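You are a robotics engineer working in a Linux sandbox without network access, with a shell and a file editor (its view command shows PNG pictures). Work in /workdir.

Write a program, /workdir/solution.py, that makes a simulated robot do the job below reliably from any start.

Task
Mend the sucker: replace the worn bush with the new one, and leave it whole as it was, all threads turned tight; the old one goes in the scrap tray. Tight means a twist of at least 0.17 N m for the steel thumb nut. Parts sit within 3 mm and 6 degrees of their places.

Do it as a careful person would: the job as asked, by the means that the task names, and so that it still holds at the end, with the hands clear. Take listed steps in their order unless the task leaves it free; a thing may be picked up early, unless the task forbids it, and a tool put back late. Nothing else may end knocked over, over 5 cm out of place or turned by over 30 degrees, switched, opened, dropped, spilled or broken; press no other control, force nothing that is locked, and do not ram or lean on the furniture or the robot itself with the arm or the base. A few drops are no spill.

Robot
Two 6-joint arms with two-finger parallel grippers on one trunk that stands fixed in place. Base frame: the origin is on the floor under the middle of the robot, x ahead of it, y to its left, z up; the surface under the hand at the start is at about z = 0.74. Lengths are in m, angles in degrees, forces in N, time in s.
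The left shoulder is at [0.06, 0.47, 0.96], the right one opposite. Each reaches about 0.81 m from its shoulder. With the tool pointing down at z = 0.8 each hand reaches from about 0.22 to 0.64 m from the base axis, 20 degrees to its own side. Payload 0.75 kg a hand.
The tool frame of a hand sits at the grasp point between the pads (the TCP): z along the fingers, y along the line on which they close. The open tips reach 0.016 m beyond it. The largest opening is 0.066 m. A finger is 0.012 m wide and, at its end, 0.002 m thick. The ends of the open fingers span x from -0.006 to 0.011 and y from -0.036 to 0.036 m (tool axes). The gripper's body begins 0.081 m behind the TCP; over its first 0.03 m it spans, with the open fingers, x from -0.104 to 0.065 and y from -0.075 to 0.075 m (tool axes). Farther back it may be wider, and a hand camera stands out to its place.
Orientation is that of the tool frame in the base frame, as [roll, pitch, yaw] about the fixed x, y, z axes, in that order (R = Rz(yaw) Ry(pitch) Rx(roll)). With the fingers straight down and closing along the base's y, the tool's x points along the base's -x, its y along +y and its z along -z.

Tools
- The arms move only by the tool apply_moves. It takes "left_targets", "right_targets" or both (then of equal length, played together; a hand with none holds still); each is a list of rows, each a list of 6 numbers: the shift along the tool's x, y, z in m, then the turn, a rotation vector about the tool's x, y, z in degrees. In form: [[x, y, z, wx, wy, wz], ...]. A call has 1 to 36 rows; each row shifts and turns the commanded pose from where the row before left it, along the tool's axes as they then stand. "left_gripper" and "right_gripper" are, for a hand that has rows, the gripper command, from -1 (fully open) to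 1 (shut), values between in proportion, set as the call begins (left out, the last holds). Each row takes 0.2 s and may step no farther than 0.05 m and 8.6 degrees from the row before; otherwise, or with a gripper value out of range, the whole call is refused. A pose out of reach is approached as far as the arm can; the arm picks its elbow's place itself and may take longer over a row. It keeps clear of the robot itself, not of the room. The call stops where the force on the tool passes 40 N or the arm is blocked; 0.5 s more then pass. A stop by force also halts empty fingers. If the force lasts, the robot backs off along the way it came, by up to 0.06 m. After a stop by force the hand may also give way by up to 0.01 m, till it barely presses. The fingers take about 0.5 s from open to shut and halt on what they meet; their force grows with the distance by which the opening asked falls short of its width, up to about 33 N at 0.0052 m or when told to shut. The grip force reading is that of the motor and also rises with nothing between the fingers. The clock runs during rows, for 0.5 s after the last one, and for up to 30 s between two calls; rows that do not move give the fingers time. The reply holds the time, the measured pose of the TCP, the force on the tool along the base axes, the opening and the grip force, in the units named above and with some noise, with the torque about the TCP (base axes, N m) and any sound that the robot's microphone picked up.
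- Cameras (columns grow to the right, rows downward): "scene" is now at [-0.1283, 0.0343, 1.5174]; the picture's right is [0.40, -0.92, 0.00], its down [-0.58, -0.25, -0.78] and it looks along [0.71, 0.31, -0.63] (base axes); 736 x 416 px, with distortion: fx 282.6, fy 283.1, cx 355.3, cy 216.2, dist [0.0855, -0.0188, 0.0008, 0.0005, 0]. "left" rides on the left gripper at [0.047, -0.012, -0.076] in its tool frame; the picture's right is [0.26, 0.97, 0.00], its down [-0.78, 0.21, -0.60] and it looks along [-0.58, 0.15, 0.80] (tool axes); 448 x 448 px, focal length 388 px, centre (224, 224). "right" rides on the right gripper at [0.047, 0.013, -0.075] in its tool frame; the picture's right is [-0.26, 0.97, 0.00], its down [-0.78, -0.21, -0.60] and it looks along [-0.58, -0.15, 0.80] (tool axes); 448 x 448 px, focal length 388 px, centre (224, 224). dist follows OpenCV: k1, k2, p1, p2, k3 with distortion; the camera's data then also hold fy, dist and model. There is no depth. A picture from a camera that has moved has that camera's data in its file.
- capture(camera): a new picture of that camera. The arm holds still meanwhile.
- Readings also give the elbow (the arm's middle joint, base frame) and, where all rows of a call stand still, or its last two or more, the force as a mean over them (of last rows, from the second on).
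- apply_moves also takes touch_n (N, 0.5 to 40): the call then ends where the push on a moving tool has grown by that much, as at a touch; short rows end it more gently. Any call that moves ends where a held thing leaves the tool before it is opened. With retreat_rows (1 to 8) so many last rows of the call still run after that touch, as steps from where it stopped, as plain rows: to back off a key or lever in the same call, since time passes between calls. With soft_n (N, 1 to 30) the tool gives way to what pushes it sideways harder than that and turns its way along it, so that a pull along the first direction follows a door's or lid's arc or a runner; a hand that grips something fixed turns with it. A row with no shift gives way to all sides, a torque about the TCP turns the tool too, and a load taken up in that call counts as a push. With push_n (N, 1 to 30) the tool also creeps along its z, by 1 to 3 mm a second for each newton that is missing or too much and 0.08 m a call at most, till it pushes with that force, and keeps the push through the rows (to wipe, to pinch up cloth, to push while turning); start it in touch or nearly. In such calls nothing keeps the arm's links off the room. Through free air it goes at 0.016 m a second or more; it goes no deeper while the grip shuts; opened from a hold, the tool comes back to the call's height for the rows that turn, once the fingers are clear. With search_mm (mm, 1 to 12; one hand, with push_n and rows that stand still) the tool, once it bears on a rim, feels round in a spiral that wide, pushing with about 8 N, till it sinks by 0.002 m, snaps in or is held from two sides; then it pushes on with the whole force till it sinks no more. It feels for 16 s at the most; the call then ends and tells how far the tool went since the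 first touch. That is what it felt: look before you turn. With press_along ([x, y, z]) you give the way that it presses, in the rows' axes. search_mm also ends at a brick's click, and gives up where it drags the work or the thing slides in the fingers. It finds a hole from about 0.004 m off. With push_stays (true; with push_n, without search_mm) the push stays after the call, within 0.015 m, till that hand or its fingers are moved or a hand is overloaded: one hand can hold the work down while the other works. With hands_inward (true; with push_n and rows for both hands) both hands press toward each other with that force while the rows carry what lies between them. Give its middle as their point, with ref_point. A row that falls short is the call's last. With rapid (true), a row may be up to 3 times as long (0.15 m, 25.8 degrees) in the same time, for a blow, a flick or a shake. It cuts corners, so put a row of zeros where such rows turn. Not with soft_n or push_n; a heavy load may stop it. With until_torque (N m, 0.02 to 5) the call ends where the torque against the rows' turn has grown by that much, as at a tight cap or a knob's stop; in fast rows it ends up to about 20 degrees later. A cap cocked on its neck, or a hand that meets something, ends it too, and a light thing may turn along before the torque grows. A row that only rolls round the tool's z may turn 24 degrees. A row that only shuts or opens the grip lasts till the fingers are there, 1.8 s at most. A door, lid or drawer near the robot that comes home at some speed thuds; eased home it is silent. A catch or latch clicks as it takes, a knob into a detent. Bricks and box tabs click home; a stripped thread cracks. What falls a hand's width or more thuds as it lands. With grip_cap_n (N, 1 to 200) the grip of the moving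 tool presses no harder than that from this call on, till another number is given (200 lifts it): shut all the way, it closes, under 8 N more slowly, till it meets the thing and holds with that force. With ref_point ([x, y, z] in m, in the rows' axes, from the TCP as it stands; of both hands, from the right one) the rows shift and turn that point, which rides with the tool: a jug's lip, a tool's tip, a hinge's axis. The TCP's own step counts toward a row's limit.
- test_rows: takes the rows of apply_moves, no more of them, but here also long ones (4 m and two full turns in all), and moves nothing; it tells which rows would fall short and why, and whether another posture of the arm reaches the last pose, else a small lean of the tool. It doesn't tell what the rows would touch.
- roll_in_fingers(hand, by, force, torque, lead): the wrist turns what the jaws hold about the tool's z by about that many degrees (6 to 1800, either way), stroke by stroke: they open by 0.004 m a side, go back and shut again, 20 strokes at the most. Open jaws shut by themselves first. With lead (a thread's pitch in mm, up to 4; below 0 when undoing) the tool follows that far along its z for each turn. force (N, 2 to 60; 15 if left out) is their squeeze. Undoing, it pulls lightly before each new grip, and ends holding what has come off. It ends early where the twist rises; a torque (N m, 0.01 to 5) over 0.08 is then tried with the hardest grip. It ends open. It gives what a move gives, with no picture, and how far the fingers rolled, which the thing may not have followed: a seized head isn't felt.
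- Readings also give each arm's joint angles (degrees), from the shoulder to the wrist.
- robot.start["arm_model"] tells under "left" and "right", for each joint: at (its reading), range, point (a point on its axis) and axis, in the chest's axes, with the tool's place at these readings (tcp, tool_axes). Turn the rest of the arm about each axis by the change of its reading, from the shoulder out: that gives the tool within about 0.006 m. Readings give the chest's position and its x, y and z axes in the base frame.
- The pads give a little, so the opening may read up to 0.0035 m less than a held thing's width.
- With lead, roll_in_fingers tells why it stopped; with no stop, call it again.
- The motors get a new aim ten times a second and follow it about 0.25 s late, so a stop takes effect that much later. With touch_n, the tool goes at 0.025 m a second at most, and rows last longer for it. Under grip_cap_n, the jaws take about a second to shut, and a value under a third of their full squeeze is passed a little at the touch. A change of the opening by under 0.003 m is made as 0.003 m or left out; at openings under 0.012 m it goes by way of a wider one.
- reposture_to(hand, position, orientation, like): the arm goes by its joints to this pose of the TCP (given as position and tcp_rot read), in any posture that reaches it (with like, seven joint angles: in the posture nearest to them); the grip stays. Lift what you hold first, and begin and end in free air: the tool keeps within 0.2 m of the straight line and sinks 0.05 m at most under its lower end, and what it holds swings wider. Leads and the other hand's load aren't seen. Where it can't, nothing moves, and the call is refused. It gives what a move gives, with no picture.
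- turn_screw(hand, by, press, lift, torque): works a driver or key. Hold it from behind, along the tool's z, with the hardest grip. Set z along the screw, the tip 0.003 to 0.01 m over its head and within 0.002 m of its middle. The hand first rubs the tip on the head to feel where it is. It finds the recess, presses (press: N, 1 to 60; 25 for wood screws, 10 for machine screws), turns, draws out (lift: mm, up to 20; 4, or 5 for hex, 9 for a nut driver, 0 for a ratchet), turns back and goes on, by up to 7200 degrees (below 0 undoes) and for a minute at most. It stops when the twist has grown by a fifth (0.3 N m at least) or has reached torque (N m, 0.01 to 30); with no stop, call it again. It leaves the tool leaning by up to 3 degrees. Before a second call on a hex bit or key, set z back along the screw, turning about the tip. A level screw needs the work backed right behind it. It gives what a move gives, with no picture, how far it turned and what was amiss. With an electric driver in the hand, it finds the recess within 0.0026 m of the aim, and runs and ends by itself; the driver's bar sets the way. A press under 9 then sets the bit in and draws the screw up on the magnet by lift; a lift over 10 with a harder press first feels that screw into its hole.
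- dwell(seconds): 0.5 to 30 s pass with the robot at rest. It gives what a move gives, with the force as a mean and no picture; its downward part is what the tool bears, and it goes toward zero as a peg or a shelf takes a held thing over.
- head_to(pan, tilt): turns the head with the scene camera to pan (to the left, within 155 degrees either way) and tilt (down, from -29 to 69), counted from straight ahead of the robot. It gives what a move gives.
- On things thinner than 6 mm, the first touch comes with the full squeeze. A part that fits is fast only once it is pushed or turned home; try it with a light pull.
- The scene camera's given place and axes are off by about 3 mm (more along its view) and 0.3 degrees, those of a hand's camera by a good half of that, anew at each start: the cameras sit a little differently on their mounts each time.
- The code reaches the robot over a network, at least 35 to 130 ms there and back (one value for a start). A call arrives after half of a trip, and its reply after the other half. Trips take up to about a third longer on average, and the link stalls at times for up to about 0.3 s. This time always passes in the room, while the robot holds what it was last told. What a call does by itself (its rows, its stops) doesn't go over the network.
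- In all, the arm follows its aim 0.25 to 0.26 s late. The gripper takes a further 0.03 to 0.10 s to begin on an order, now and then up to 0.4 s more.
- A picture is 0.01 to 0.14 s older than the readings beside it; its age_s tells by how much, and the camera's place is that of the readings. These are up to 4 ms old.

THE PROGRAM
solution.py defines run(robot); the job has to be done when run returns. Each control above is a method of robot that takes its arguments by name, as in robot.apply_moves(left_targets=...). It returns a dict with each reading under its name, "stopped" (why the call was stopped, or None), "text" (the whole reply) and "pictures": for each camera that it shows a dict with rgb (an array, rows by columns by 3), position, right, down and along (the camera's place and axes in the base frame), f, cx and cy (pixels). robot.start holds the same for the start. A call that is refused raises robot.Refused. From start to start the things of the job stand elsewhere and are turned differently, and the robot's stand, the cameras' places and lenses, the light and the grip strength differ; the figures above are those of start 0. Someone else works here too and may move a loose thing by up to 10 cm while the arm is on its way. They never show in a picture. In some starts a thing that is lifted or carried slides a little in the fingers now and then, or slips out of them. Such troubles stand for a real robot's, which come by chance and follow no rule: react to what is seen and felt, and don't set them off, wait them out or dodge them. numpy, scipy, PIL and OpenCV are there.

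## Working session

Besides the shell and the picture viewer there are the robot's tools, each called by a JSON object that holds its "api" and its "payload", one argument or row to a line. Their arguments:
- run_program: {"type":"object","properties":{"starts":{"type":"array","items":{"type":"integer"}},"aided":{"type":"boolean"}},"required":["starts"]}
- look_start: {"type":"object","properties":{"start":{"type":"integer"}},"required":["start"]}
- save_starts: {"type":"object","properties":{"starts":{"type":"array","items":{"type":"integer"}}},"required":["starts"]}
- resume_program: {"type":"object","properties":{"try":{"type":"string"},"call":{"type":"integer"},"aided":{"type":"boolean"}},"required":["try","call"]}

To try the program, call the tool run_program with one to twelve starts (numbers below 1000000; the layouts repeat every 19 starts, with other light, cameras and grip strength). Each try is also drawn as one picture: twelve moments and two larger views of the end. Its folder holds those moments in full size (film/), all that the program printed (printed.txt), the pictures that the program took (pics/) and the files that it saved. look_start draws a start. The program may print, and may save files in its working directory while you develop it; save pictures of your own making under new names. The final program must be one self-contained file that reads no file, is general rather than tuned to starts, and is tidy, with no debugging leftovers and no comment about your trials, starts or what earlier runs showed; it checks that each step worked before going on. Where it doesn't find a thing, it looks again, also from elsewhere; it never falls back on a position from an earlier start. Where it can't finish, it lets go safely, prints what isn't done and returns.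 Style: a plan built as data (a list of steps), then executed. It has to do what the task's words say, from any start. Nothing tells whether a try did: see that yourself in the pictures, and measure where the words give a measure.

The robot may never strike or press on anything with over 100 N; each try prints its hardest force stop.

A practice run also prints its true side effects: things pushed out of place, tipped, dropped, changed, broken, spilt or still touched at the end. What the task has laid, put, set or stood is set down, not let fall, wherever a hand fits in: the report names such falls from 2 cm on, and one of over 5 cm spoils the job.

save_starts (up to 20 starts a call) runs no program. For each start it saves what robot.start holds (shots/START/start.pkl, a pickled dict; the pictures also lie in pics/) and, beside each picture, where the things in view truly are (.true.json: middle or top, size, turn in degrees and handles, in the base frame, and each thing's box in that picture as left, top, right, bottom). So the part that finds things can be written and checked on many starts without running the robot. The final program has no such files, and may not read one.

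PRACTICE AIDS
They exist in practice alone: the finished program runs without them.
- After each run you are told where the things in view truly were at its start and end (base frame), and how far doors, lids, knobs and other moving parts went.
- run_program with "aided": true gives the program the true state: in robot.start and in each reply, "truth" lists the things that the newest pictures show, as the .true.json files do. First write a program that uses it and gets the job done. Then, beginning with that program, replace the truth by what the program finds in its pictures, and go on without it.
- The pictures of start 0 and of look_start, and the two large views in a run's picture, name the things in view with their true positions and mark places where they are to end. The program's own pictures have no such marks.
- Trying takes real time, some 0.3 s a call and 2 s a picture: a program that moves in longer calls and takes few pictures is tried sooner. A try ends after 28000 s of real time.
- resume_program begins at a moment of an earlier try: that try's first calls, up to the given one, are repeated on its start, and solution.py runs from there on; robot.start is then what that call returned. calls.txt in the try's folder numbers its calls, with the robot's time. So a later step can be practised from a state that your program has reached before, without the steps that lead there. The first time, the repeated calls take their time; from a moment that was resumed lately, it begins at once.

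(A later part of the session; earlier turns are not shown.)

```bash
cd /workdir && ls && wc -l src/*.py && cat build.sh tr.sh ed.py && cat src/p3_arm.py
```

```text
ba.py
ba2.py
build.sh
dl.py
ed.py
mont.py
pics
rf.py
runs
shots
solution.py
src
start0
t1.py
t10.py
t11.py
t12.py
t13.py
t14.py
t15.py
t16.py
t17.py
t18.py
t2.py
t3.py
t4.py
t5.py
t6.py
t7.py
t8.py
t9.py
tr.sh
v
   60 src/base0.py
  161 src/dev.py
   22 src/e1.py
   43 src/e2.py
  217 src/p1_shapes.py
   91 src/p1b_parts.py
  184 src/p2_vision.py
   65 src/p2b_scene.py
  349 src/p3_arm.py
  158 src/p4_eyes.py
  256 src/p5_hands.py
  203 src/p6_job.py
    6 src/p7_run.py
  136 src/vis0.py
   27 src/x1.py
   84 src/x_job0.py
 2062 total
#!/bin/bash
# usage: build.sh            final program
#        build.sh 'PY'       practice build with extra settings
cd /workdir
cat src/p1_shapes.py src/p1b_parts.py src/p2_vision.py src/p2b_scene.py src/p3_arm.py src/p4_eyes.py src/p5_hands.py src/p6_job.py src/p7_run.py > solution.py
if [ $# -gt 0 ]; then echo "$1" >> solution.py; cat src/dev.py >> solution.py; fi
python3 -c "import solution" && rm -rf trace.txt __pycache__
#!/bin/bash
# tr.sh run [from to [all]]: trace; without 'all' the single moves are left out unless flagged
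f=$(ls runs/$1_*/trace.txt)
awk -v a=${2:-0} -v b=${3:-99999} '$1>=a && $1<=b' $f | if [ -n "$4" ]; then cat; else grep -vE '^ *[0-9]+ +(\. [^!]*$|> (creep|settle|let_go|look_at)|< (stroke|settle True|creep -?0\.))'; fi | sed -E 's/ +/ /g; s/\[ /[/g' | cut -c1-150
def sub(path, old, new, count=1):
    path='src/'+path; s=open(path).read(); assert s.count(old)>=1, (path, old); open(path,'w').write(s.replace(old,new,count))
def cut(path, first, last, new):
    path='src/'+path; s=open(path).read(); a=s.index(first); b=s.index(last,a+1) if last else len(s); open(path,'w').write(s[:a]+new+s[b:])
A,E4,H,J,P,V,S='p3_arm.py','p4_eyes.py','p5_hands.py','p6_job.py','p1b_parts.py','p2_vision.py','p2b_scene.py'

# ---------------------------------------------------------------- the arm

JOINTS = [0, 1, 3, 4, 5, 6]
FULL_OPENING = 66.0
TRAVEL_HEIGHT = TABLE + 170
SINKING_LAG = np.radians([0, 0.2, 0.1, 0, 0, 0])
FRICTION = 8.5
LARGEST_LAG = np.radians([0.7, 11, 8, 1.3, 1.1, 2.5])
DEAD_ZONE = np.radians([0.04, 0.05, 0.08, 0.15, 0.12, 0.3])
STIFFNESS = 1000 * np.array([43, 265, 227, 10.6, 37, 8.5])
EFFORT_PER_NEWTON = {1: 2.2, -1: 1.0}
FORCE_LIMIT = 38.0
ASTRAY = 25.0
LOCAL_ERROR = spread_of([1.0] * 3, [0.3] * 3)
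MOVE_ERROR = spread_of([0.3] * 3, [0.1] * 3)


class Chain:
    """The arm's kinematics, as its motors read."""

    def __init__(self, start, side):
        model = start["arm_model"][side]
        chest = pose(np.array(start["chest axes"]).T, 1000 * np.array(start["chest position"]))
        self.home = np.radians(model["at"])[JOINTS]
        self.limits = np.radians(model["range"])[JOINTS]
        self.points = apply(chest, 1000 * np.array(model["point"])[JOINTS])
        axes = np.array(model["axis"])[JOINTS] @ chest[:3, :3].T
        self.axes = axes / np.linalg.norm(axes, axis=1)[:, None]
        self.tool = chest @ pose(Rotation.from_matrix(np.array(model["tool_axes"]).T).as_matrix(),
                                 1000 * np.array(model["tcp"]))
        self.shoulder = self.points[1]
        self.wrist = apply(inv(self.tool), self.points[4])
        self.length = np.linalg.norm(self.points[2] - self.shoulder) + np.linalg.norm(self.points[4] - self.points[2])

    def forward(self, angles):
        """The tool's pose and its Jacobian."""
        frame, axes, points = np.eye(4), [], []
        for axis, point, turn in zip(self.axes, self.points, angles - self.home):
            axes.append(frame[:3, :3] @ axis)
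            points.append(apply(frame, point))
            frame = frame @ twist(np.r_[0, 0, 0, axis * turn], point)
        frame = frame @ self.tool
        return frame, np.vstack([np.cross(axes, frame[:3, 3] - points).T, np.transpose(axes)])

    def inverse(self, target, angles):
        scale = np.r_[1, 1, 1, 300, 300, 300]
        for _ in range(40):
            frame, jacobian = self.forward(angles)
            miss, jacobian = gap(target, frame) * scale, jacobian * scale[:, None]
            if np.abs(miss).max() < 0.005:
                break
            step = np.linalg.solve(jacobian.T @ jacobian + np.eye(6), jacobian.T @ miss)
            angles = angles + step * min(1, 0.3 / np.abs(step).max())
        return angles

    def spare(self, tool):
        """By how much the wrist could go farther out before the arm is stretched."""
        arm = apply(tool, self.wrist) - self.shoulder
        distance = np.linalg.norm(arm)
        bend = max(np.radians(7), np.radians(11.5) - np.arcsin(arm[2] / distance))
        return self.length * np.cos(bend) - distance

    def within_reach(self, tool):
        """The pose itself, or the pose drawn in toward the shoulder till the arm reaches it."""
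        inward = (self.shoulder - apply(tool, self.wrist)) * [1, 1, 0]
        for _ in range(4):
            tool = shift(*inward / np.linalg.norm(inward) * max(0, -self.spare(tool))) @ tool
        return tool


class Arm:
    """One arm. Poses given to it and told by it are true ones, as far as its camera has shown.

    The error of its readings is kept in a Kalman filter: an offset of each joint, a misplacement
    of the world about `anchor`, and a rest that holds only near the last picture.
    """

    def __init__(self, robot, side):
        self.robot, self.side = robot, side
        self.chain = Chain(robot.start, side)
        self.sounds = ""
        self.take(robot.start)
        self.command = self.read
        self.opening, self.holding = FULL_OPENING, 0.0
        self.anchor, self.last_seen = np.zeros(3), self.read
        self.error = np.zeros(18)
        self.spread = np.diag(np.r_[np.full(6, np.radians(2)), 6, 6, 3, np.radians([0.3, 0.3, 3]),
                                    np.sqrt(np.diag(LOCAL_ERROR))] ** 2)
        self.mount = inv(self.read) @ camera_pose(robot.start["pictures"][side])

    def take(self, reply):
        self.reply = reply
        self.sounds += str(reply.get("heard") or "")
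        turn = Rotation.from_euler("xyz", reply[self.side + "_tcp_rot"], degrees=True)
        self.read = pose(turn.as_matrix(), 1000 * np.array(reply[self.side + "_position"]))
        self.angles = self.chain.inverse(self.read, np.radians(reply[self.side + "_joint angles"])[JOINTS])
        self.width = 1000 * reply[self.side + "_gripper_width"]

    # -- readings and truth

    def nearness(self, read):
        step = gap(read, self.last_seen)
        return np.exp(-(np.linalg.norm(step[:3]) + 150 * np.linalg.norm(step[3:])) / 200)

    def sensitivity(self, read):
        """How the filter's state moves the tool at a read pose."""
        jacobian = self.chain.forward(self.chain.inverse(self.chain.within_reach(read), self.angles))[1]
        world = np.eye(6)
        world[:3, 3:] = -cross_matrix(read[:3, 3] - self.anchor)
        return np.hstack([jacobian, world, self.nearness(read) * np.eye(6)])

    @property
    def tool(self):
        return nudged(self.read, self.sensitivity(self.read) @ self.error)

    def reading_for(self, tool):
        read = tool
        for _ in range(2):
            read = nudged(tool, -self.sensitivity(read) @ self.error)
        return read

    def doubt(self):
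        """Move the filter on to the present pose; gives the covariance of the tool's pose."""
        keep = np.r_[np.ones(12), np.full(6, self.nearness(self.read))]
        self.error, self.spread = self.error * keep, self.spread * np.outer(keep, keep)
        self.spread[12:, 12:] += (1 - keep[-1] ** 2) * LOCAL_ERROR + MOVE_ERROR
        self.last_seen = self.read
        h = self.sensitivity(self.read)
        return h @ self.spread @ h.T

    def learn(self, tool, information):
        """Take in a tool pose that was fitted with the filter's own prediction as its prior."""
        h = self.sensitivity(self.read)
        prior = h @ self.spread @ h.T
        gain = self.spread @ h.T @ np.linalg.inv(prior)
        self.error = self.error + gain @ (gap(tool, self.read) - h @ self.error)
        self.spread = self.spread - gain @ (prior - np.linalg.inv(np.linalg.inv(prior) + information)) @ gain.T

    def shed_world_error(self):
        """Drop the level misplacement of the world; gives the motion that makes up for it."""
        level = self.error[6:12] * [1, 1, 0, 0, 0, 1]
        self.error[6:12] -= level
        return twist(-level, self.anchor)

    def look(self):
        view = View(self.robot.capture(camera=self.side)["pictures"][self.side])
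        view.hide_fingers(inv(self.mount), self.width)
        view.camera = self.tool @ self.mount
        return view

    def find_mount(self):
        """Correct the camera's place on the hand by where it sees the open fingers."""
        view = View(self.robot.capture(camera=self.side)["pictures"][self.side])
        found = view.fit([([finger_outline(self.width)], np.eye(4))], inv(self.mount),
                         spread_of([2, 2, 2], [0.05] * 3), (0, 0, 10), reach=24, swing=True)
        if found.score > 0.6:
            self.mount = inv(found.frame)
        return found.score > 0.6

    # -- moving

    def send(self, commands, opening=None, **options):
        """Play command poses, one a row; an early stop leaves the command where the hand is."""
        for first in range(0, len(commands), 36):
            rows = []
            for command in commands[first:first + 36]:
                step = inv(self.command) @ command
                rows.append([*(step[:3, 3] / 1000).tolist(), *np.degrees(logm(step[:3, :3])).tolist()])
                self.command = command
            if opening is not None:
                self.opening = float(np.clip(opening, 0, FULL_OPENING))
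                options[self.side + "_gripper"] = 1 - 2 * self.opening / FULL_OPENING
            self.take(self.robot.apply_moves(**{self.side + "_targets": rows}, **options))
            stopped = self.reply["stopped"]
            if stopped or "push_n" in options or "out of reach" in self.reply["text"]:
                self.reset()
            if self.width < 0.7 * self.holding:
                self.holding = 0.0
                raise Slip("the part has left the fingers")
            if stopped:
                return False
        return True

    def reset(self):
        """Make the command a known one, and free of strain, after the arm has stopped or sought by itself."""
        self.command = self.chain.within_reach(self.chain.forward(self.angles - self.sag)[0])
        turn = Rotation.from_matrix(self.command[:3, :3]).as_euler("xyz", degrees=True)
        try:
            self.take(self.robot.reposture_to(hand=self.side, position=(self.command[:3, 3] / 1000).tolist(),
                                              orientation=turn.tolist(), like=self.reply[self.side + "_joint angles"]))
        except self.robot.Refused:
            self.command = self.read

    def press(self, force, **options):
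        """Let the arm press straight down by itself."""
        self.send([self.command] * 6, push_n=force, press_along=(-UP @ self.tool[:3, :3]).tolist(), **options)

    def straight(self, start, end, stride):
        step = gap(end, start)
        n = int(np.ceil(max(np.linalg.norm(step[:3]) / stride, np.degrees(np.linalg.norm(step[3:])) / 7, 0.1)))
        return [self.chain.within_reach(nudged(start, step * (k + 1) / n)) for k in range(n)]

    def command_for(self, tool):
        read = self.chain.within_reach(self.reading_for(tool))
        return self.chain.forward(self.chain.inverse(read, self.angles) - SINKING_LAG)[0]

    def move(self, tool, stride=15, **options):
        """Go straight to a pose, to within what the joints' friction leaves."""
        return self.send(self.straight(self.command, self.command_for(tool), stride), **options)

    def move_by(self, x=0.0, y=0.0, z=0.0, stride=10, **options):
        return self.send(self.straight(self.command, shift(x, y, z) @ self.command, stride), **options)

    def travel(self, tool, height=TRAVEL_HEIGHT, **options):
        """Go up, across above everything, and down to a pose."""
        end = self.command_for(tool)
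        lift = height - (self.tool[2, 3] - self.read[2, 3])
        tops = [shift(z=max(0, lift - c[2, 3])) @ c for c in (self.command, end)]
        rows = self.straight(self.command, tops[0], 20)
        tops = [self.chain.within_reach(top) for top in tops]
        a, b = (self.chain.inverse(top, self.angles) for top in tops)
        step = gap(tops[1], tops[0])
        n = 1 + int(max(np.linalg.norm(step[:3]) / 25, np.degrees(np.abs(b - a).max()) / 4,
                        np.degrees(np.linalg.norm(step[3:])) / 5))
        for k in range(1, n + 1):
            row = self.chain.forward(a + (b - a) * k / n)[0]
            rows.append(self.chain.within_reach(shift(z=max(0, lift - row[2, 3])) @ row))
        rows += self.straight(shift(z=tops[1][2, 3] - end[2, 3]) @ end, end, 15)
        if not self.send(rows, **options):
            raise Trouble(f"the {self.side} hand was stopped on its way")

    def grip(self, opening, rows=3, **options):
        self.send([self.command] * rows, opening, **options)

    def miss(self, tool, point):
        """How far a point that rides with the tool is from where the pose would put it."""
        return apply(tool, point) - apply(self.tool, point)

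    def bearing(self, point=PADS):
        """The joint offsets with which the hand pulls a point straight up with one newton."""
        frame, jacobian = self.chain.forward(self.angles)
        return jacobian.T @ np.r_[UP, np.cross(frame[:3, :3] @ point, UP)] / STIFFNESS

    @property
    def sag(self):
        """How far the joints hang behind their aims when their friction bears nothing."""
        reach = np.linalg.norm(self.read[:2, 3] - self.chain.shoulder[:2])
        return np.radians([0, 0.0024 * reach, 0.4, 0, 0, 0])

    def aims(self):
        return self.chain.inverse(self.command, self.angles)

    def effort(self):
        """The upward pull, in newtons, that the shoulder spends on its friction and on the work."""
        return (self.aims() + self.sag - self.angles)[1] / self.bearing()[1]

    def twisting(self):
        """The clockwise twist, in N m, that the wrist spends on its friction and on the work."""
        by_lag = np.radians(yaw_of(inv(self.read) @ self.command)) * STIFFNESS[5] / 1000
        return (by_lag - self.read[:3, 2] @ self.reply[self.side + "_torque"]) / 2

    def angles_for(self, tool):
        return self.chain.inverse(self.chain.within_reach(self.reading_for(tool)), self.angles)

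    def drive(self, aims, rows=1, wait=0, **options):
        """Take the command to these joint angles, after so many rows of standing still."""
        start = self.aims()
        rows = max(rows, int(np.ceil(np.max(np.degrees(np.abs(aims - start)) / [2, 2, 3, 4, 4, 8]))))
        path = [self.chain.forward(start + (aims - start) * (k + 1) / rows)[0] for k in range(rows)]
        return self.send([self.command] * wait + path, **options)

    def roll(self, degrees, rise=0.0, wait=0, **options):
        """Roll the hand; positive is clockwise as seen from above."""
        n = int(np.ceil(abs(degrees) / 23))
        rows = [shift(z=rise * k / n) @ self.command @ yawed(degrees * k / n) for k in range(1, n + 1)]
        return self.send([self.command] * wait + rows, **options)

    def roll_to(self, tool, opening):
        """Set the fingers, then roll to a pose near by, with no strain in the joints."""
        end = self.chain.forward(self.angles_for(tool) - self.sag)[0]
        degrees = yaw_of(inv(self.command) @ end)
        n = int(np.ceil(abs(degrees) / 23))
        rolls = [end @ yawed(degrees * (k / n - 1)) for k in range(1, n + 1)]
        return self.send([self.command] + self.straight(self.command, end @ yawed(-degrees), 5) + rolls, opening)

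    def relax(self):
        """Take the strain out of all joints."""
        self.drive(self.angles - self.sag)

    def held_back(self, aims):
        """Aims with the weak joints kept near where they are, so that nothing is forced sideways."""
        return np.clip(aims, self.angles - self.sag - LARGEST_LAG, self.angles - self.sag + LARGEST_LAG)

    def settle(self, tool, point=PADS, level=1.8, tries=5):
        """Work a point of the hand onto the upright through its place in a pose.

        The fine work is left to the two wrist joints, each pushed on a little till it slips.
        """
        for _ in range(tries):
            miss = self.miss(tool, point)
            if not level < np.hypot(*miss[:2]) < ASTRAY:
                break
            aims = self.aims()
            if np.hypot(*miss[:2]) > 5:
                aims += 0.8 * (self.angles_for(shift(z=-miss[2]) @ tool) - self.angles)
            else:
                jacobian = self.chain.forward(self.angles)[1][:2, 3:5]
                need = np.linalg.solve(jacobian, miss[:2])
                wanted = np.abs(need) * np.linalg.norm(jacobian, axis=0) > 0.65 * level
                aims[3:5] += wanted * np.sign(need) * np.maximum(0.7 * np.abs(need), np.radians(0.12))
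            self.drive(self.held_back(aims))

    def creep(self, tool, point=PADS, force=5.0, stride=3.0, wiggle=0.0, near=0.6):
        """Work straight up or down to a pose with at most this force beyond the arm's friction.

        Gives the distance that is left. A wiggle of the wrist keeps a sliding part from jamming.
        """
        way = np.sign(self.miss(tool, point)[2])
        gearing = EFFORT_PER_NEWTON[way]
        aims = self.aims() + way * max(0, FRICTION - 3.5 - way * self.effort()) * self.bearing(point)
        progress, turned, idle = stride, 0.0, 0
        for _ in range(int(2 * abs(self.miss(tool, point)[2]) / stride + force) + 20):
            left = way * self.miss(tool, point)[2]
            if np.hypot(*self.miss(tool, point)[:2]) > ASTRAY:
                raise Trouble(f"the {self.side} hand has been forced off its way")
            if left <= near or idle >= 2:
                break
            here = shift(z=-way * left) @ tool
            step = min(stride, 0.5 + 0.7 * left)
            rest = self.angles_for(here)
            ahead = self.angles_for(shift(z=way * step) @ here) - rest
            share = np.clip(progress / step, 0, 1)
            load = (way * self.effort() - FRICTION - 1.5) / gearing
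            room = min(force - load, FORCE_LIMIT - np.linalg.norm(self.reply[self.side + "_ft_force"]))
            astray = rest - self.angles
            astray[5] += turned
            aims += 0.6 * (share if load > 2 else 1) * astray * (np.abs(astray) > DEAD_ZONE)
            push = way * gearing * min(1.1 * step * (1 - share), room)
            aims = self.held_back(aims) + ahead * share + push * self.bearing(point)
            swing = -np.radians(wiggle) * (np.sign(turned) or 1) - turned
            aims[5], turned = aims[5] + swing, turned + swing
            if not self.drive(aims, 1 + int(step / 3.1)):
                break
            progress = left - way * self.miss(tool, point)[2]
            idle = idle + 1 if room < 1 and progress < 0.3 else 0
        if turned:
            self.roll(np.degrees(turned))
        return way * self.miss(tool, point)[2]
```

```bash
cd /workdir && cat src/p5_hands.py
```

```text
# ---------------------------------------------------------------- handling the parts

GAPE = 15.0
NUT_OPENING = 33.0
TIGHT, TIGHT_ENOUGH = 0.27, 0.21


class Hands(Bench):
    """Taking, carrying, fitting and turning parts."""

    def tool_for(self, place, heading, hold=None):
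        """The tool's pose with the held part upright at a place."""
        return yawed(heading, place[:3, 3]) @ inv(self.hold if hold is None else hold)

    def stance(self, part, place, leans=range(0, 36, 3), at_seat=False):
        """The best heading and lean of the hand for having a part at a place, and what they cost."""
        arm = self.arm
        radial = bearing_of(place[:3, 3], arm.chain.shoulder)
        easiest, headings = radial, radial + np.arange(-90, 91, 15)
        if not part.round and not (self.held and not at_seat):
            headings = [radial + wrap(yaw_of(place) - radial, 180)]
        elif at_seat and part.swing < 90:
            middle = self.middle_heading(place)
            headings = middle + np.arange(-part.swing, part.swing + 1, 5)
            easiest = middle if part.shapes is NUT else radial
        points = hand_points(part.width + GAPE)
        obstacles = [thing for thing in self.obstacles(part) if np.linalg.norm(gap(thing[1], place)[:2]) > 15]
        rise = max(0, part.pin + 10 - part.seat[2, 3]) if at_seat else 15
        error = arm.reading_for(self.tool_for(place, radial, part.hold(0)))[:3, 3]
        error = error - self.tool_for(place, radial, part.hold(0))[:3, 3]
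        options = []
        for lean in leans:
            for heading in headings:
                tool = self.tool_for(place, heading, part.hold(lean))
                spare = min(arm.chain.spare(shift(*error + UP * up) @ tool) for up in (0, rise))
                clear = 20 if at_seat else distance_to(apply(tool, points), obstacles).min()
                cost = lean + 0.05 * abs(heading - easiest) + 3 * max(0, 10 - spare) + 3 * max(0, 12 - clear)
                options.append((cost, heading, lean))
        return min(options)

    def middle_heading(self, place):
        """The way along the sucker's x axis that is nearer to the arm's own bearing."""
        radial = bearing_of(place[:3, 3], self.arm.chain.shoulder)
        return radial + wrap(yaw_of(self.sucker) - radial, 180)

    def reach_for(self, part, leans=range(0, 36, 3)):
        """Put the open fingers round a part."""
        arm = self.arm
        for _ in range(4):
            if part.place is None:
                self.search(part)
            _, heading, lean = self.stance(part, part.place, leans, part.mounted)
            hold, planned = part.hold(lean), part.place
            above = max(30, part.height - part.grip[1] + 18, part.pin - part.seat[2, 3] if part.mounted else 0)
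            arm.travel(shift(z=above) @ self.grasp(part, heading, hold), opening=part.width + GAPE)
            view = self.sight()
            if not self.locate(part, view) and (part.mounted or not self.scan(part, view)):
                self.search(part)
            elif np.linalg.norm(gap(part.place, planned)[:2]) < 12:
                miss = arm.miss(shift(z=7) @ self.grasp(part, heading, hold), PADS)
                aside = shift(*miss[:2], -4) @ arm.command
                arm.send([aside] + arm.straight(aside, shift(*miss) @ arm.command, 8))
                if self.locate(part, self.sight()):
                    tool = self.grasp(part, heading, hold)
                    if arm.creep(tool, force=3, near=1) < 2.5:
                        arm.settle(tool)
                        self.hold, self.heading, self.lean = hold, heading, lean
                        return
        raise Trouble(f"the fingers could not be put round the {part.name}")

    def grasp(self, part, heading, hold):
        """The tool's pose for taking a part where it is now."""
        if not part.round:
            heading += wrap(yaw_of(part.place) - heading, 180)
        return self.tool_for(shift(*apply(part.place, UP * part.grip[1]) - UP * part.grip[1]), heading, hold)

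    def shut_on(self, part):
        arm = self.arm
        arm.grip(0)
        if not part.waist - 4.5 < arm.width < part.width + 1.5:
            arm.grip(part.width + GAPE)
            raise Slip(f"the fingers missed the {part.name}")
        arm.relax()
        arm.holding = arm.width
        self.hold = shift(*(inv(arm.tool) @ part.place)[:3, 3] * [1, 0, 1]) @ pose(self.hold[:3, :3])
        self.held, part.firm = part, False

    def let_go(self, above=30):
        """Open the fingers and draw them up."""
        arm, part = self.arm, self.held
        arm.relax()
        part.place, self.held, arm.holding = arm.tool @ self.hold, None, 0.0
        arm.grip(part.width + GAPE)
        arm.move_by(z=above, stride=8)

    def pick_up(self, part, leans=range(0, 36, 3)):
        self.reach_for(part, leans)
        self.shut_on(part)
        if part.mounted:
            self.draw_off(part)
        else:
            self.arm.move_by(z=25, stride=8)

    def draw_off(self, part):
        """Lift the held part off its pin."""
        arm = self.arm
        top = apply(self.piston.place, UP * self.piston.height)[2] if part.pin == PISTON_TOP else TABLE + part.pin
        rise = max(top, TABLE + PISTON_TOP + 9 if part.pin == PISTON_TOP else 0) + 4 - part.place[2, 3]
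        if arm.creep(shift(z=rise) @ arm.tool, force=part.force, stride=4, wiggle=part.wiggle, near=2) > 4:
            self.let_go(rise)
            raise Slip(f"the {part.name} did not come off")
        part.mounted = False

    def free_spot(self, part, near, arms):
        """The bare place nearest to a point where the arms can easily set down or take a part."""
        cells, room = Scene.GRID[::3, ::3].reshape(-1, 2), self.room[::3, ::3].ravel()
        points = np.c_[cells, np.full(len(cells), TABLE)]
        clear = np.minimum(room, distance_to(points, self.obstacles(part)))
        cost = np.linalg.norm(cells - near[:2], axis=1) + 20 * np.maximum(0, part.radius + 42 - clear)
        cost += 20 * np.maximum(0, 125 - np.linalg.norm(cells - self.sucker[:2, 3], axis=1))
        for arm in arms:
            cost += 5 * np.maximum(0, np.abs(np.linalg.norm(cells - arm.chain.shoulder[:2], axis=1) - 440) - 120)
        return shift(*points[cost.argmin()])

    def set_down(self, place, play=4, ground=plain):
        """Stand the held part at a place, by feel."""
        arm, part = self.arm, self.held
        _, heading, _ = self.stance(part, place, [self.lean])
        arm.travel(shift(z=6 + play) @ self.tool_for(place, heading))
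        view = self.sight()
        if view.lacks(apply(inv(view.camera) @ place, circle(0, 0, part.radius + 8)[:, :3]), ground, self.solids(view)):
            raise Trouble(f"the place for the {part.name} is not as it was")
        depth = part.place[2, 3] - place[2, 3] + play
        if arm.creep(shift(z=-depth) @ arm.tool, self.hold[:3, 3], force=3, stride=4) > 2 * play + 4:
            raise Trouble(f"something is in the way of the {part.name}")
        self.let_go()
        part.place = shift(z=place[2, 3] - part.place[2, 3]) @ upright(part.place)

    def park(self):
        """Stand the held part on the bench, between the sucker and the robot."""
        part = self.held
        toward = yawed(bearing_of(self.arm.chain.shoulder, self.sucker[:3, 3]), self.sucker[:3, 3])
        self.set_down(self.free_spot(part, apply(toward, np.array([125, 0, 0])), [self.arm]))
        if not self.locate(part, self.sight()):
            self.search(part)

    def pin_of(self, part, view):
        """The top of the pin that a part goes over, as a place."""
        if part.pin == PISTON_TOP:
            self.locate(self.piston, view)
            return self.piston.place @ shift(z=self.piston.height)
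        return self.seat_of(part, part.pin - part.seat[2, 3])

    def thread_on(self, part, depth):
        """Bring the held part down over its pin; where it bears on the pin's top, feel for the hole."""
        arm = self.arm
        for _ in range(4):
            pin = self.pin_of(part, self.sight())
            if part.place[2, 3] > pin[2, 3] + 7:
                arm.creep(self.tool_for(shift(z=4) @ pin, self.heading), self.hold[:3, 3], force=2, near=1.5)
                pin = self.pin_of(part, self.sight())
            arm.creep(self.tool_for(shift(z=-depth) @ pin, self.heading), self.hold[:3, 3], force=1, stride=2)
            pin = self.pin_of(part, self.sight())
            if part.place[2, 3] > pin[2, 3] - depth + 2 and np.linalg.norm(gap(part.place, pin)[:2]) < 4.5:
                arm.press(6, search_mm=5)
                pin = self.pin_of(part, self.sight())
            if part.place[2, 3] < pin[2, 3] - depth + 2 and np.linalg.norm(gap(part.place, pin)[:2]) < 6:
                part.mounted = True
                return
            arm.relax()
            arm.move_by(z=25 + pin[2, 3] - part.place[2, 3], stride=6)
            arm.move(self.tool_for(shift(z=14) @ pin, self.heading), stride=5)
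        raise Trouble(f"the {part.name} does not go onto its pin")

    def push_home(self, part):
        """Work the held part down its pin into its seat."""
        arm = self.arm
        for k in range(9):
            aside = yawed(137 * k) @ shift(0.7 * np.sqrt(k))
            seat = shift(*aside[:3, 3]) @ self.seat_of(part, -1.5)
            force = part.force * min(1, (k + 1) / 4)
            arm.creep(self.tool_for(seat, self.heading), self.hold[:3, 3], force=force, wiggle=part.wiggle)
            self.sight()
            if self.rise_of(part) < 1.2:
                return
            arm.relax()
        raise Trouble(f"the {part.name} does not go home")

    def carry_to_pin(self, part):
        """Fetch a part and hold it over its pin."""
        arm, seat = self.arm, self.seat_of(part)
        lean = self.stance(part, seat, at_seat=True)[2]
        if self.held is not part:
            self.pick_up(part, range(lean, 36, 3))
        if self.lean > lean + 9:
            self.park()
            self.pick_up(part, range(lean, 36, 3))
        self.sight()
        self.heading = self.stance(part, seat, [self.lean], at_seat=True)[1]
        top = PISTON_TOP + self.rise_of(self.piston) if part.pin == PISTON_TOP or not part.round else part.pin
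        arm.travel(self.tool_for(self.seat_of(part, top + 14 - part.seat[2, 3]), self.heading))

    def sweep(self, nut):
        """How far the hand may roll either way at a nut without meeting the piston."""
        return min(45, 65 - abs(self.heading - self.middle_heading(nut.place)))

    def steady(self, nut, roll):
        """Have the open hand round a nut, rolled by so much and without strain."""
        arm = self.arm
        tool = self.tool_for(self.seat_of(nut, self.rise_of(nut)), self.heading, nut.hold(self.lean)) @ yawed(roll)
        arm.roll_to(tool, NUT_OPENING)
        for _ in range(3):
            miss = arm.miss(tool, PADS)
            level = -2.5 < miss[2] < 3 + min(1.5, self.rise_of(nut))
            if level and np.hypot(*miss[:2]) < 3:
                return
            if not level:
                arm.creep(tool, force=2, stride=2, near=2)
            arm.settle(tool, tries=4)
            arm.relax()

    def stroke(self, nut, way, squeeze=0.0):
        """Turn a nut by one stroke of the wrist; way is 1 for doing up and -1 for undoing."""
        turn = 2 * way * self.sweep(nut)
        self.steady(nut, -turn / 2)
        rise = np.clip(self.rise_of(nut) - THREAD_PITCH * turn / 360, 0, THREAD_LENGTH)
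        self.arm.roll(turn, rise - self.rise_of(nut), wait=2, opening=squeeze)
        nut.place = self.seat_of(nut, rise)

    def strokes_for(self, nut, length):
        return int(np.ceil(max(0, length) / THREAD_PITCH * 180 / self.sweep(nut)))

    def check_nut(self, nut):
        """Open the fingers and look how high a nut stands; gives by how much that is more than thought."""
        expected = self.rise_of(nut)
        self.steady(nut, 0)
        if not self.locate(nut, self.sight()):
            raise Trouble(f"the {nut.name} is not on its stud")
        return self.rise_of(nut) - expected

    def tighten(self, nut):
        """Turn a nut on in small steps with the hardest grip; gives the highest twist that it took."""
        arm = self.arm
        self.steady(nut, -25)
        arm.roll(8)
        free, highest = arm.twisting(), 0.0
        arm.grip(0)
        for _ in range(10):
            arm.roll(3.5)
            highest = max(highest, arm.twisting() - free)
            if highest >= TIGHT:
                break
        arm.grip(NUT_OPENING)
        return highest
```

```bash
cd /workdir && cat src/p6_job.py src/p7_run.py src/dev.py
```

```text
# ---------------------------------------------------------------- the steps of the job
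# Each step goes on from whatever state it finds, so that it can be tried again.

class Job(Hands):

    def stow(self, arm):
        """Draw an arm back before its own shoulder."""
        tool = pose(leaning(0), [330, arm.chain.shoulder[1] * 0.77, TABLE + 260])
        arm.travel(tool)

    def survey(self):
        """Find the sucker, the tray, the new bush and the bare parts of the bench."""
        for arm in self.arms.values():
            arm.reset()
        scenes = [Scene(self.robot.start["pictures"]["scene"])]
        suckers = scenes[0].suckers()
        if not suckers:
            for arm in self.arms.values():
                self.stow(arm)
            scenes.append(self.scene())
            suckers = scenes[-1].suckers()
        if not suckers:
            raise Trouble("the sucker is nowhere to be seen")
        self.sucker = suckers[0]
        self.arm, self.helper = sorted(self.arms.values(), key=lambda arm: np.linalg.norm(arm.chain.shoulder - self.sucker[:3, 3]))
        self.stow(self.helper)
        scenes.append(self.scene())
        self.mount_all()
        if not self.calibrate():
            raise Trouble("the hand's camera does not show the sucker")
        self.sucker = self.arm.shed_world_error() @ self.sucker
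        self.mount_all()
        self.room = np.maximum(scenes[0].room(), scenes[-1].room())
        for scene in scenes:
            self.tray = next(iter(scene.trays()), self.tray)
            bushes = [place for place in scene.bushes() if 40 < np.linalg.norm(gap(place, self.sucker)[:2]) < 330]
            self.parts["new bush"].place = next(iter(bushes), self.parts["new bush"].place)

    def mount_all(self):
        for part in self.parts.values():
            if part.name != "new bush":
                part.place, part.mounted, part.firm = self.seat_of(part), True, True

    def take_off(self, name):
        part = self.parts[name]
        if name == "cup":
            self.piston.firm = self.parts["ring"].firm = False
        if part.mounted and self.held is not part:
            self.pick_up(part)
        if self.held:
            self.park()

    def press_piston(self):
        """Push the piston down into the body and set it upright."""
        arm, piston = self.arm, self.piston
        for _ in range(3):
            if not self.locate(piston, self.look_at(self.sucker[:3, 3] + UP * 80, 150)):
                raise Trouble("the piston is not to be seen")
            tip = apply(inv(self.sucker) @ piston.place, UP * piston.height)
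            if tip[2] < PISTON_TOP + 2 and np.hypot(*tip[:2]) < 4:
                return
            self.reach_for(piston)
            self.shut_on(piston)
            arm.creep(self.tool_for(self.seat_of(piston, -1), self.heading), force=piston.force, wiggle=piston.wiggle)
            self.let_go()
            piston.place = self.seat_of(piston)
        raise Trouble("the piston does not go down")

    def unscrew(self, name):
        """Run a nut up its thread, lift it off and stand it on the bench."""
        arm, nut = self.arm, self.parts[name]
        if nut.mounted:
            self.reach_for(nut)
            nut.firm = False
            for k in range(self.strokes_for(nut, THREAD_LENGTH + 0.9 - min(self.rise_of(nut), THREAD_LENGTH))):
                self.stroke(nut, -1)
                if k == self.strokes_for(nut, 3) and self.check_nut(nut) < -2.3:
                    raise Trouble(f"the {name} does not turn")
            self.check_nut(nut)
            self.steady(nut, 12)
            self.shut_on(nut)
            arm.roll(-12)
            self.draw_off(nut)
        if self.held:
            self.park()

    def find_tray(self):
        """Look where the tray is now; gives how far it has moved."""
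        last, self.tray = self.tray, next(iter(self.scene().trays()), None)
        if self.tray is None:
            self.stow(self.arm)
            self.tray = next(iter(self.scene().trays()), None)
        if self.tray is None:
            raise Trouble("the scrap tray is nowhere to be seen")
        return np.inf if last is None else np.linalg.norm(gap(self.tray, last)[:2])

    def change_hands(self):
        self.stow(self.arm)
        self.arm, self.helper = self.helper, self.arm

    def scrap(self, name):
        """Take a part off and put it in the scrap tray, with the other hand if it lies too far."""
        part = self.parts[name]
        if self.tray is None:
            self.find_tray()
        if part.mounted and self.held is not part:
            lean = self.stance(part, self.tray)[2]
            self.pick_up(part, range(lean if lean <= 12 else 0, 36, 3))
        if self.held and self.stance(part, self.tray)[2] > self.lean + 3:
            between = (self.sucker[:3, 3] + self.tray[:3, 3]) / 2
            self.set_down(self.free_spot(part, between, self.arms.values()))
        if not self.held:
            if self.stance(part, self.tray)[2] > 12:
                self.change_hands()
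                self.calibrate()
            self.pick_up(part, range(self.stance(part, self.tray)[2], 36, 3))
        for _ in range(3):
            heading = self.stance(part, self.tray, [self.lean])[1]
            self.arm.travel(self.tool_for(shift(z=140) @ self.tray, heading))
            if self.find_tray() < 15:
                break
        self.set_down(shift(z=TRAY_FLOOR - TABLE) @ self.tray, 10, red)
        self.sight()
        if self.arm.side == "right":
            self.change_hands()

    def put_on(self, name):
        """Slide a part down its pin into its seat."""
        part = self.parts[name]
        self.start_on_pin(part, 6)
        self.push_home(part)
        self.let_go(PISTON_TOP + 10 - part.seat[2, 3])
        self.check_seat(part)

    def start_on_pin(self, part, depth):
        """Have a part in the fingers, and so far down its pin at least."""
        if not part.mounted:
            self.carry_to_pin(part)
            self.thread_on(part, depth)
        elif self.held is not part:
            self.reach_for(part)
            self.shut_on(part)

    def check_seat(self, part):
        if not self.locate(part, self.sight()) or self.rise_of(part) > 2.5:
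            raise Trouble(f"the {part.name} is not in its seat")
        part.place, part.firm = self.seat_of(part), part.name in ("new bush", "plate") or "nut" in part.name

    def screw_on(self, name):
        """Start a nut on its stud, run it down with a light grip, and turn it tight."""
        arm, nut = self.arm, self.parts[name]
        self.start_on_pin(nut, 5)
        light = arm.width - 1
        arm.roll(self.sweep(nut))
        arm.relax()
        self.held, arm.holding = None, 0.0
        nut.place = self.seat_of(nut, min(self.rise_of(nut), THREAD_LENGTH))
        strokes, twists = self.strokes_for(nut, self.rise_of(nut) + 0.3), []
        for k in range(strokes):
            self.stroke(nut, 1, light)
            if k == self.strokes_for(nut, 3) and self.check_nut(nut) > 2.3:
                raise Trouble(f"the {name} does not take the thread")
        for _ in range(8):
            twists.append(self.tighten(nut))
            if twists[-1] >= TIGHT or sum(twist >= TIGHT_ENOUGH for twist in twists) >= 2:
                arm.move_by(z=30, stride=8)
                return self.check_seat(nut)
            for _ in range(2 * (twists[-1] < 0.12)):
                self.stroke(nut, 1, light)
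        raise Trouble(f"the {name} does not get tight")

    def snap_on(self, name):
        """Press a part onto the piston's stem till it clicks."""
        arm, part = self.arm, self.parts[name]
        arm.sounds = ""
        self.start_on_pin(part, 4)
        for force in (8, 14, 20, 26):
            if "click" not in arm.sounds:
                arm.press(force)
                self.sight()
        self.let_go()
        self.check_seat(part)


PLAN = [
    (Job.survey,),
    (Job.take_off, "cup"),
    (Job.take_off, "ring"),
    (Job.press_piston,),
    (Job.unscrew, "first nut"),
    (Job.unscrew, "second nut"),
    (Job.take_off, "plate"),
    (Job.scrap, "worn bush"),
    (Job.press_piston,),
    (Job.put_on, "new bush"),
    (Job.put_on, "plate"),
    (Job.screw_on, "second nut"),
    (Job.screw_on, "first nut"),
    (Job.put_on, "ring"),
    (Job.snap_on, "cup"),
]


def run(robot):
    job = Job(robot)
    for step, *arguments in PLAN:
        step(job, *arguments)

import pickle as _pickle, time as _time, copy as _copy, glob as _glob, traceback as _tb
np.set_printoptions(suppress=True, linewidth=200, precision=2)
DEV = dict(n=0, truth=None, log=[], fits=[], pics=[], marks={}, base=None, depth=0, job=None)
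_trace = open('trace.txt', 'w')
def say(*a):
    print(f'{DEV["n"]:4d} ' + '  ' * DEV['depth'] + ' '.join(str(x) for x in a), file=_trace, flush=True)
def _r(x, k=1): return np.round(x, k)
def _rel(frame, point=np.zeros(3)):
    J = DEV['job']
    return apply(inv(J.sucker) @ frame, point) if J is not None and J.sucker is not None else apply(frame, point)
def _tilt(frame): return np.degrees(np.arccos(np.clip(frame[2, 2], -1, 1)))
def _true(name):
    J = DEV['job']; out = []
    for t in DEV['truth'] or []:
        if 'centre' in t and name.split()[-1] in t['name'] and ('bush' not in name or name == t['name']):
            out.append((t['centre'], t))
    return out
def _truth_text(part):
    J = DEV['job']; c = _true(part.name)
    if not c or part.place is None: return ''
    t = min(c, key=lambda p: np.linalg.norm(1000 * np.array(p[0]) - part.place[:3, 3]))[1]
    S = DEV.get('true_sucker', J.sucker)
    return f"| true {_r(apply(inv(S), 1000 * np.array(t['centre']))[:2], 0)} foot {round(t['foot_top_z'][0] * 1000 - 740)} tilt {t['tilt']}"
class _Robot:
    def __init__(s, r, start): s._r = r; s.start = start; s.Refused = r.Refused
    def __getattr__(s, name):
        f = getattr(s._r, name)
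        def call(**kw):
            DEV['n'] += 1
            r = f(**kw)
            if r.get('truth') and r.get('pictures'): DEV['truth'] = r['truth']
            if r.get('heard') or 'push_n' in kw: say('!', name, 'HEARD', r.get('heard'), r.get('stopped'), r.get('the left tool went since the first touch'), r.get('left_mean force'), 'clock', r['clock'])
            DEV['log'].append((DEV['n'], name, kw, {k: v for k, v in r.items() if k != 'pictures'}))
            for cam, p in r.get('pictures', {}).items():
                DEV['pics'].append((DEV['n'], cam, {**p, 'rgb': cv2.imencode('.png', p['rgb'])[1]}))
            return r
        return call
_send = Arm.send
def _logged_send(a, commands, opening=None, **o):
    try: return _send(a, commands, opening, **o)
    finally:
        J = DEV['job']; r = a.reply; s = a.side
        t = a.tool; pt = J.hold[:3, 3] if J.held and J.arm is a else PADS
        say(f". {'foot' if pt is not PADS else 'pads'} {_r(_rel(t, pt))} hd {wrap(yaw_of(t) + 180):.0f} lag {_r(np.degrees(a.angles - a.aims() - a.sag))} eff {a.effort():.1f} w {a.width:.1f} g {r[s + '_grip_force']:.0f} F {_r(r[s + '_ft_force'], 0)} Tz {r[s + '_torque'][2]} tw {a.twisting():.2f}",
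            '!' + r['stopped'][:70] if r['stopped'] else '', '!HEARD ' + str(r['heard']) if r.get('heard') else '', '!REACH' if 'out of reach' in r['text'] else '')
Arm.send = _logged_send
_fit = View.fit
def _name(s):
    for k, v in globals().items():
        if v is s: return k
    return '?'
def _logged_fit(self, group, prior, spread, about, others=(), reach=0, swing=False):
    found = _fit(self, group, prior, spread, about, others, reach, swing)
    DEV['fits'].append(dict(n=DEV['pics'][-1][0] if DEV['pics'] else 0, group=[(_name(s), p) for s, p in group], others=[(_name(s), p) for s, p in others],
        prior=prior, spread=spread, about=about, reach=reach, swing=swing, frame=found.frame, score=found.score, count=found.count, hidden=np.packbits(self.hidden), camera=self.camera))
    return found
View.fit = _logged_fit
def _short(v):
    if isinstance(v, Part): return v.name
    if isinstance(v, np.ndarray) and v.shape == (4, 4): return f'@{_r(_rel(v))}'
    if isinstance(v, (float, np.floating)): return f'{v:.2f}'
    if isinstance(v, tuple): return '(' + ','.join(_short(x) for x in v) + ')'
    if isinstance(v, (View, range, Scene)): return ''
    if isinstance(v, Arm): return v.side
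    if isinstance(v, list): return '[..]'
    return str(v)
def _wrap(cls, name, before=True, after=None):
    f = getattr(cls, name)
    def g(s, *a, **k):
        if before: say(f'> {name}', *[_short(x) for x in a], *[f'{x}={_short(y)}' for x, y in k.items()])
        DEV['depth'] += before; n0 = len(DEV['fits']); t0 = s.arm.tool if isinstance(s, Bench) else None
        h0 = s.hold if isinstance(s, Bench) else None
        try: r = f(s, *a, **k)
        except Trouble as e:
            DEV['depth'] -= before; say(f'< {name} RAISED {type(e).__name__} {e}'); raise
        DEV['depth'] -= before
        if after: say(f'< {name}', after(s, a, r, DEV['fits'][n0:], t0, h0))
        return r
    setattr(cls, name, g)
def _best(fits):
    f = max(fits, key=lambda f: f['score'] * np.sqrt(f['count'])); return f"{f['score']:.2f}/{f['count']}"
def _sight(s, a, r, fits, t0, h0):
    g = gap(s.arm.tool, t0)
    return f"{_best(fits[:1])} {'' if r.anchored else 'LOOSE'} corr {_r(g[:3])} {_r(np.degrees(g[3:]))}"
def _held(s, a, r, fits, t0, h0):
    p = s.held; d = inv(h0) @ s.hold; c = UP * p.grip[1]
    return f"{p.name} {_best(fits)} {'MISSED' if h0 is s.hold else ''} moved {_r(apply(d, c) - c)} {_r(np.degrees(logm(d[:3, :3])))} foot {_r(_rel(p.place))} tilt {_tilt(p.place):.1f} {_truth_text(p)}"
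def _located(s, a, r, fits, t0, h0):
    p = a[0]
    return f"{p.name} {r} {_best(fits) if fits else ''} " + (f"foot {_r(_rel(p.place))} mid {_r(_rel(p.place, p.middle)[:2])} tilt {_tilt(p.place):.1f} {_truth_text(p)}" if p.place is not None else '')
_ret = lambda s, a, r, *_: _short(r)
_wrap(Bench, 'sight', False, _sight); _wrap(Bench, 'see_held', False, _held); _wrap(Bench, 'locate', False, _located); _wrap(Bench, 'scan', False, _located)
for _n in ('creep', 'settle', 'press'): _wrap(Arm, _n, True, _ret)
_wrap(Arm, 'find_mount', False, lambda s, a, r, fits, *_: f'{r} {_best(fits)}')
for _n in ('stance', 'free_spot'): _wrap(Hands, _n, False, _ret)
_wrap(Hands, 'tighten', True, _ret)
for _c, _skip in ((Bench, ('search', 'calibrate', 'look_at')), (Hands, ('reach_for', 'let_go', 'draw_off', 'set_down', 'thread_on', 'push_home', 'carry_to_pin'))):
    for _n in _skip:
        if hasattr(_c, _n): _wrap(_c, _n)
def _plain(v):
    if isinstance(v, Part): return ('#part', v.name)
    if isinstance(v, Arm): return ('#arm', v.side)
    return _copy.deepcopy(v)
def mark(job, name):
    DEV['marks'][name] = dict(n=DEV['n'], truth=DEV['truth'], true_sucker=DEV.get('true_sucker'),
        job={k: _plain(v) for k, v in vars(job).items() if k not in ('robot', 'arms', 'parts')},
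        arms={s: {k: _plain(v) for k, v in vars(a).items() if k not in ('robot', 'chain')} for s, a in job.arms.items()},
        parts={n: {k: _plain(v) for k, v in vars(p).items() if k in ('place', 'mounted', 'firm', 'done')} for n, p in job.parts.items()})
    say(f'== {name} @call {DEV["n"]} clock {job.arm.reply["clock"]}')
def restore(job):
    m = DEV['base']
    def live(v):
        if isinstance(v, tuple) and len(v) == 2 and isinstance(v[0], str):
            if v[0] == '#part': return job.parts[v[1]]
            if v[0] == '#arm': return job.arms[v[1]]
        return v
    for k, v in m['job'].items(): setattr(job, k, live(v))
    for s, d in m['arms'].items():
        for k, v in d.items(): setattr(job.arms[s], k, live(v))
    for n, d in m['parts'].items():
        for k, v in d.items(): setattr(job.parts[n], k, live(v))
    DEV['truth'] = m['truth']
    for a in job.arms.values(): a.reset(); DEV['n'] -= 0
    if m['true_sucker'] is not None: DEV['true_sucker'] = m['true_sucker']
_init = Job.__init__
def _job_init(job, robot):
    _init(job, robot); DEV['job'] = job
    if DEV['base']: restore(job)
    else:
        for t in robot.start.get('truth') or []:
            if t['name'] == 'blue cover plate' and 'centre' in t: DEV['true_sucker'] = yawed(t['yaw'], [1000 * t['centre'][0], 1000 * t['centre'][1], TABLE])
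Job.__init__ = _job_init
def _marked(k, f):
    def g(job, *a):
        if k not in DEV['marks']:
            mark(job, k); print(f'{k} {f.__name__} {a} @{DEV["n"]}', end='; ')
        say('#####', f.__name__, *a); DEV['depth'] = 0
        try: return f(job, *a)
        except Trouble as e:
            say('STEP RAISED', e); print(f'[{DEV["n"]}: {e}]', end=' '); raise
    g.__name__ = f.__name__; g.__doc__ = f.__doc__
    return g
_run = run
def run(robot):
    t = _time.time()
    start = robot.start
    PLAN[:] = [(_marked(k, step[0]), *step[1:]) for k, step in enumerate(PLAN)][:globals().get('UPTO', 99)]
    if 'arm_model' not in start or start.get('clock', 0) > 0.5:
        old = _pickle.load(open(_glob.glob(f'/workdir/runs/{RESUME[0]}_*/log.pkl')[0], 'rb'))
        start = old['start']; DEV['base'] = old['marks'][RESUME[1]]; DEV['n'] = DEV['base']['n']
        PLAN[:] = PLAN[RESUME[2] if len(RESUME) > 2 else RESUME[1]:]
    try:
        _run(_Robot(robot, start))
        mark(DEV['job'], 'end')
    except Exception:
        say(_tb.format_exc()); print(_tb.format_exc()[-350:])
    finally:
        print('\ncalls', DEV['n'], 'pictures', len(DEV['pics']), 'real', round(_time.time() - t), 'clock', DEV['job'].arm.reply['clock'])
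        DEV['start'] = start; DEV['job'] = None
        _pickle.dump(DEV, open('log.pkl', 'wb'))
```

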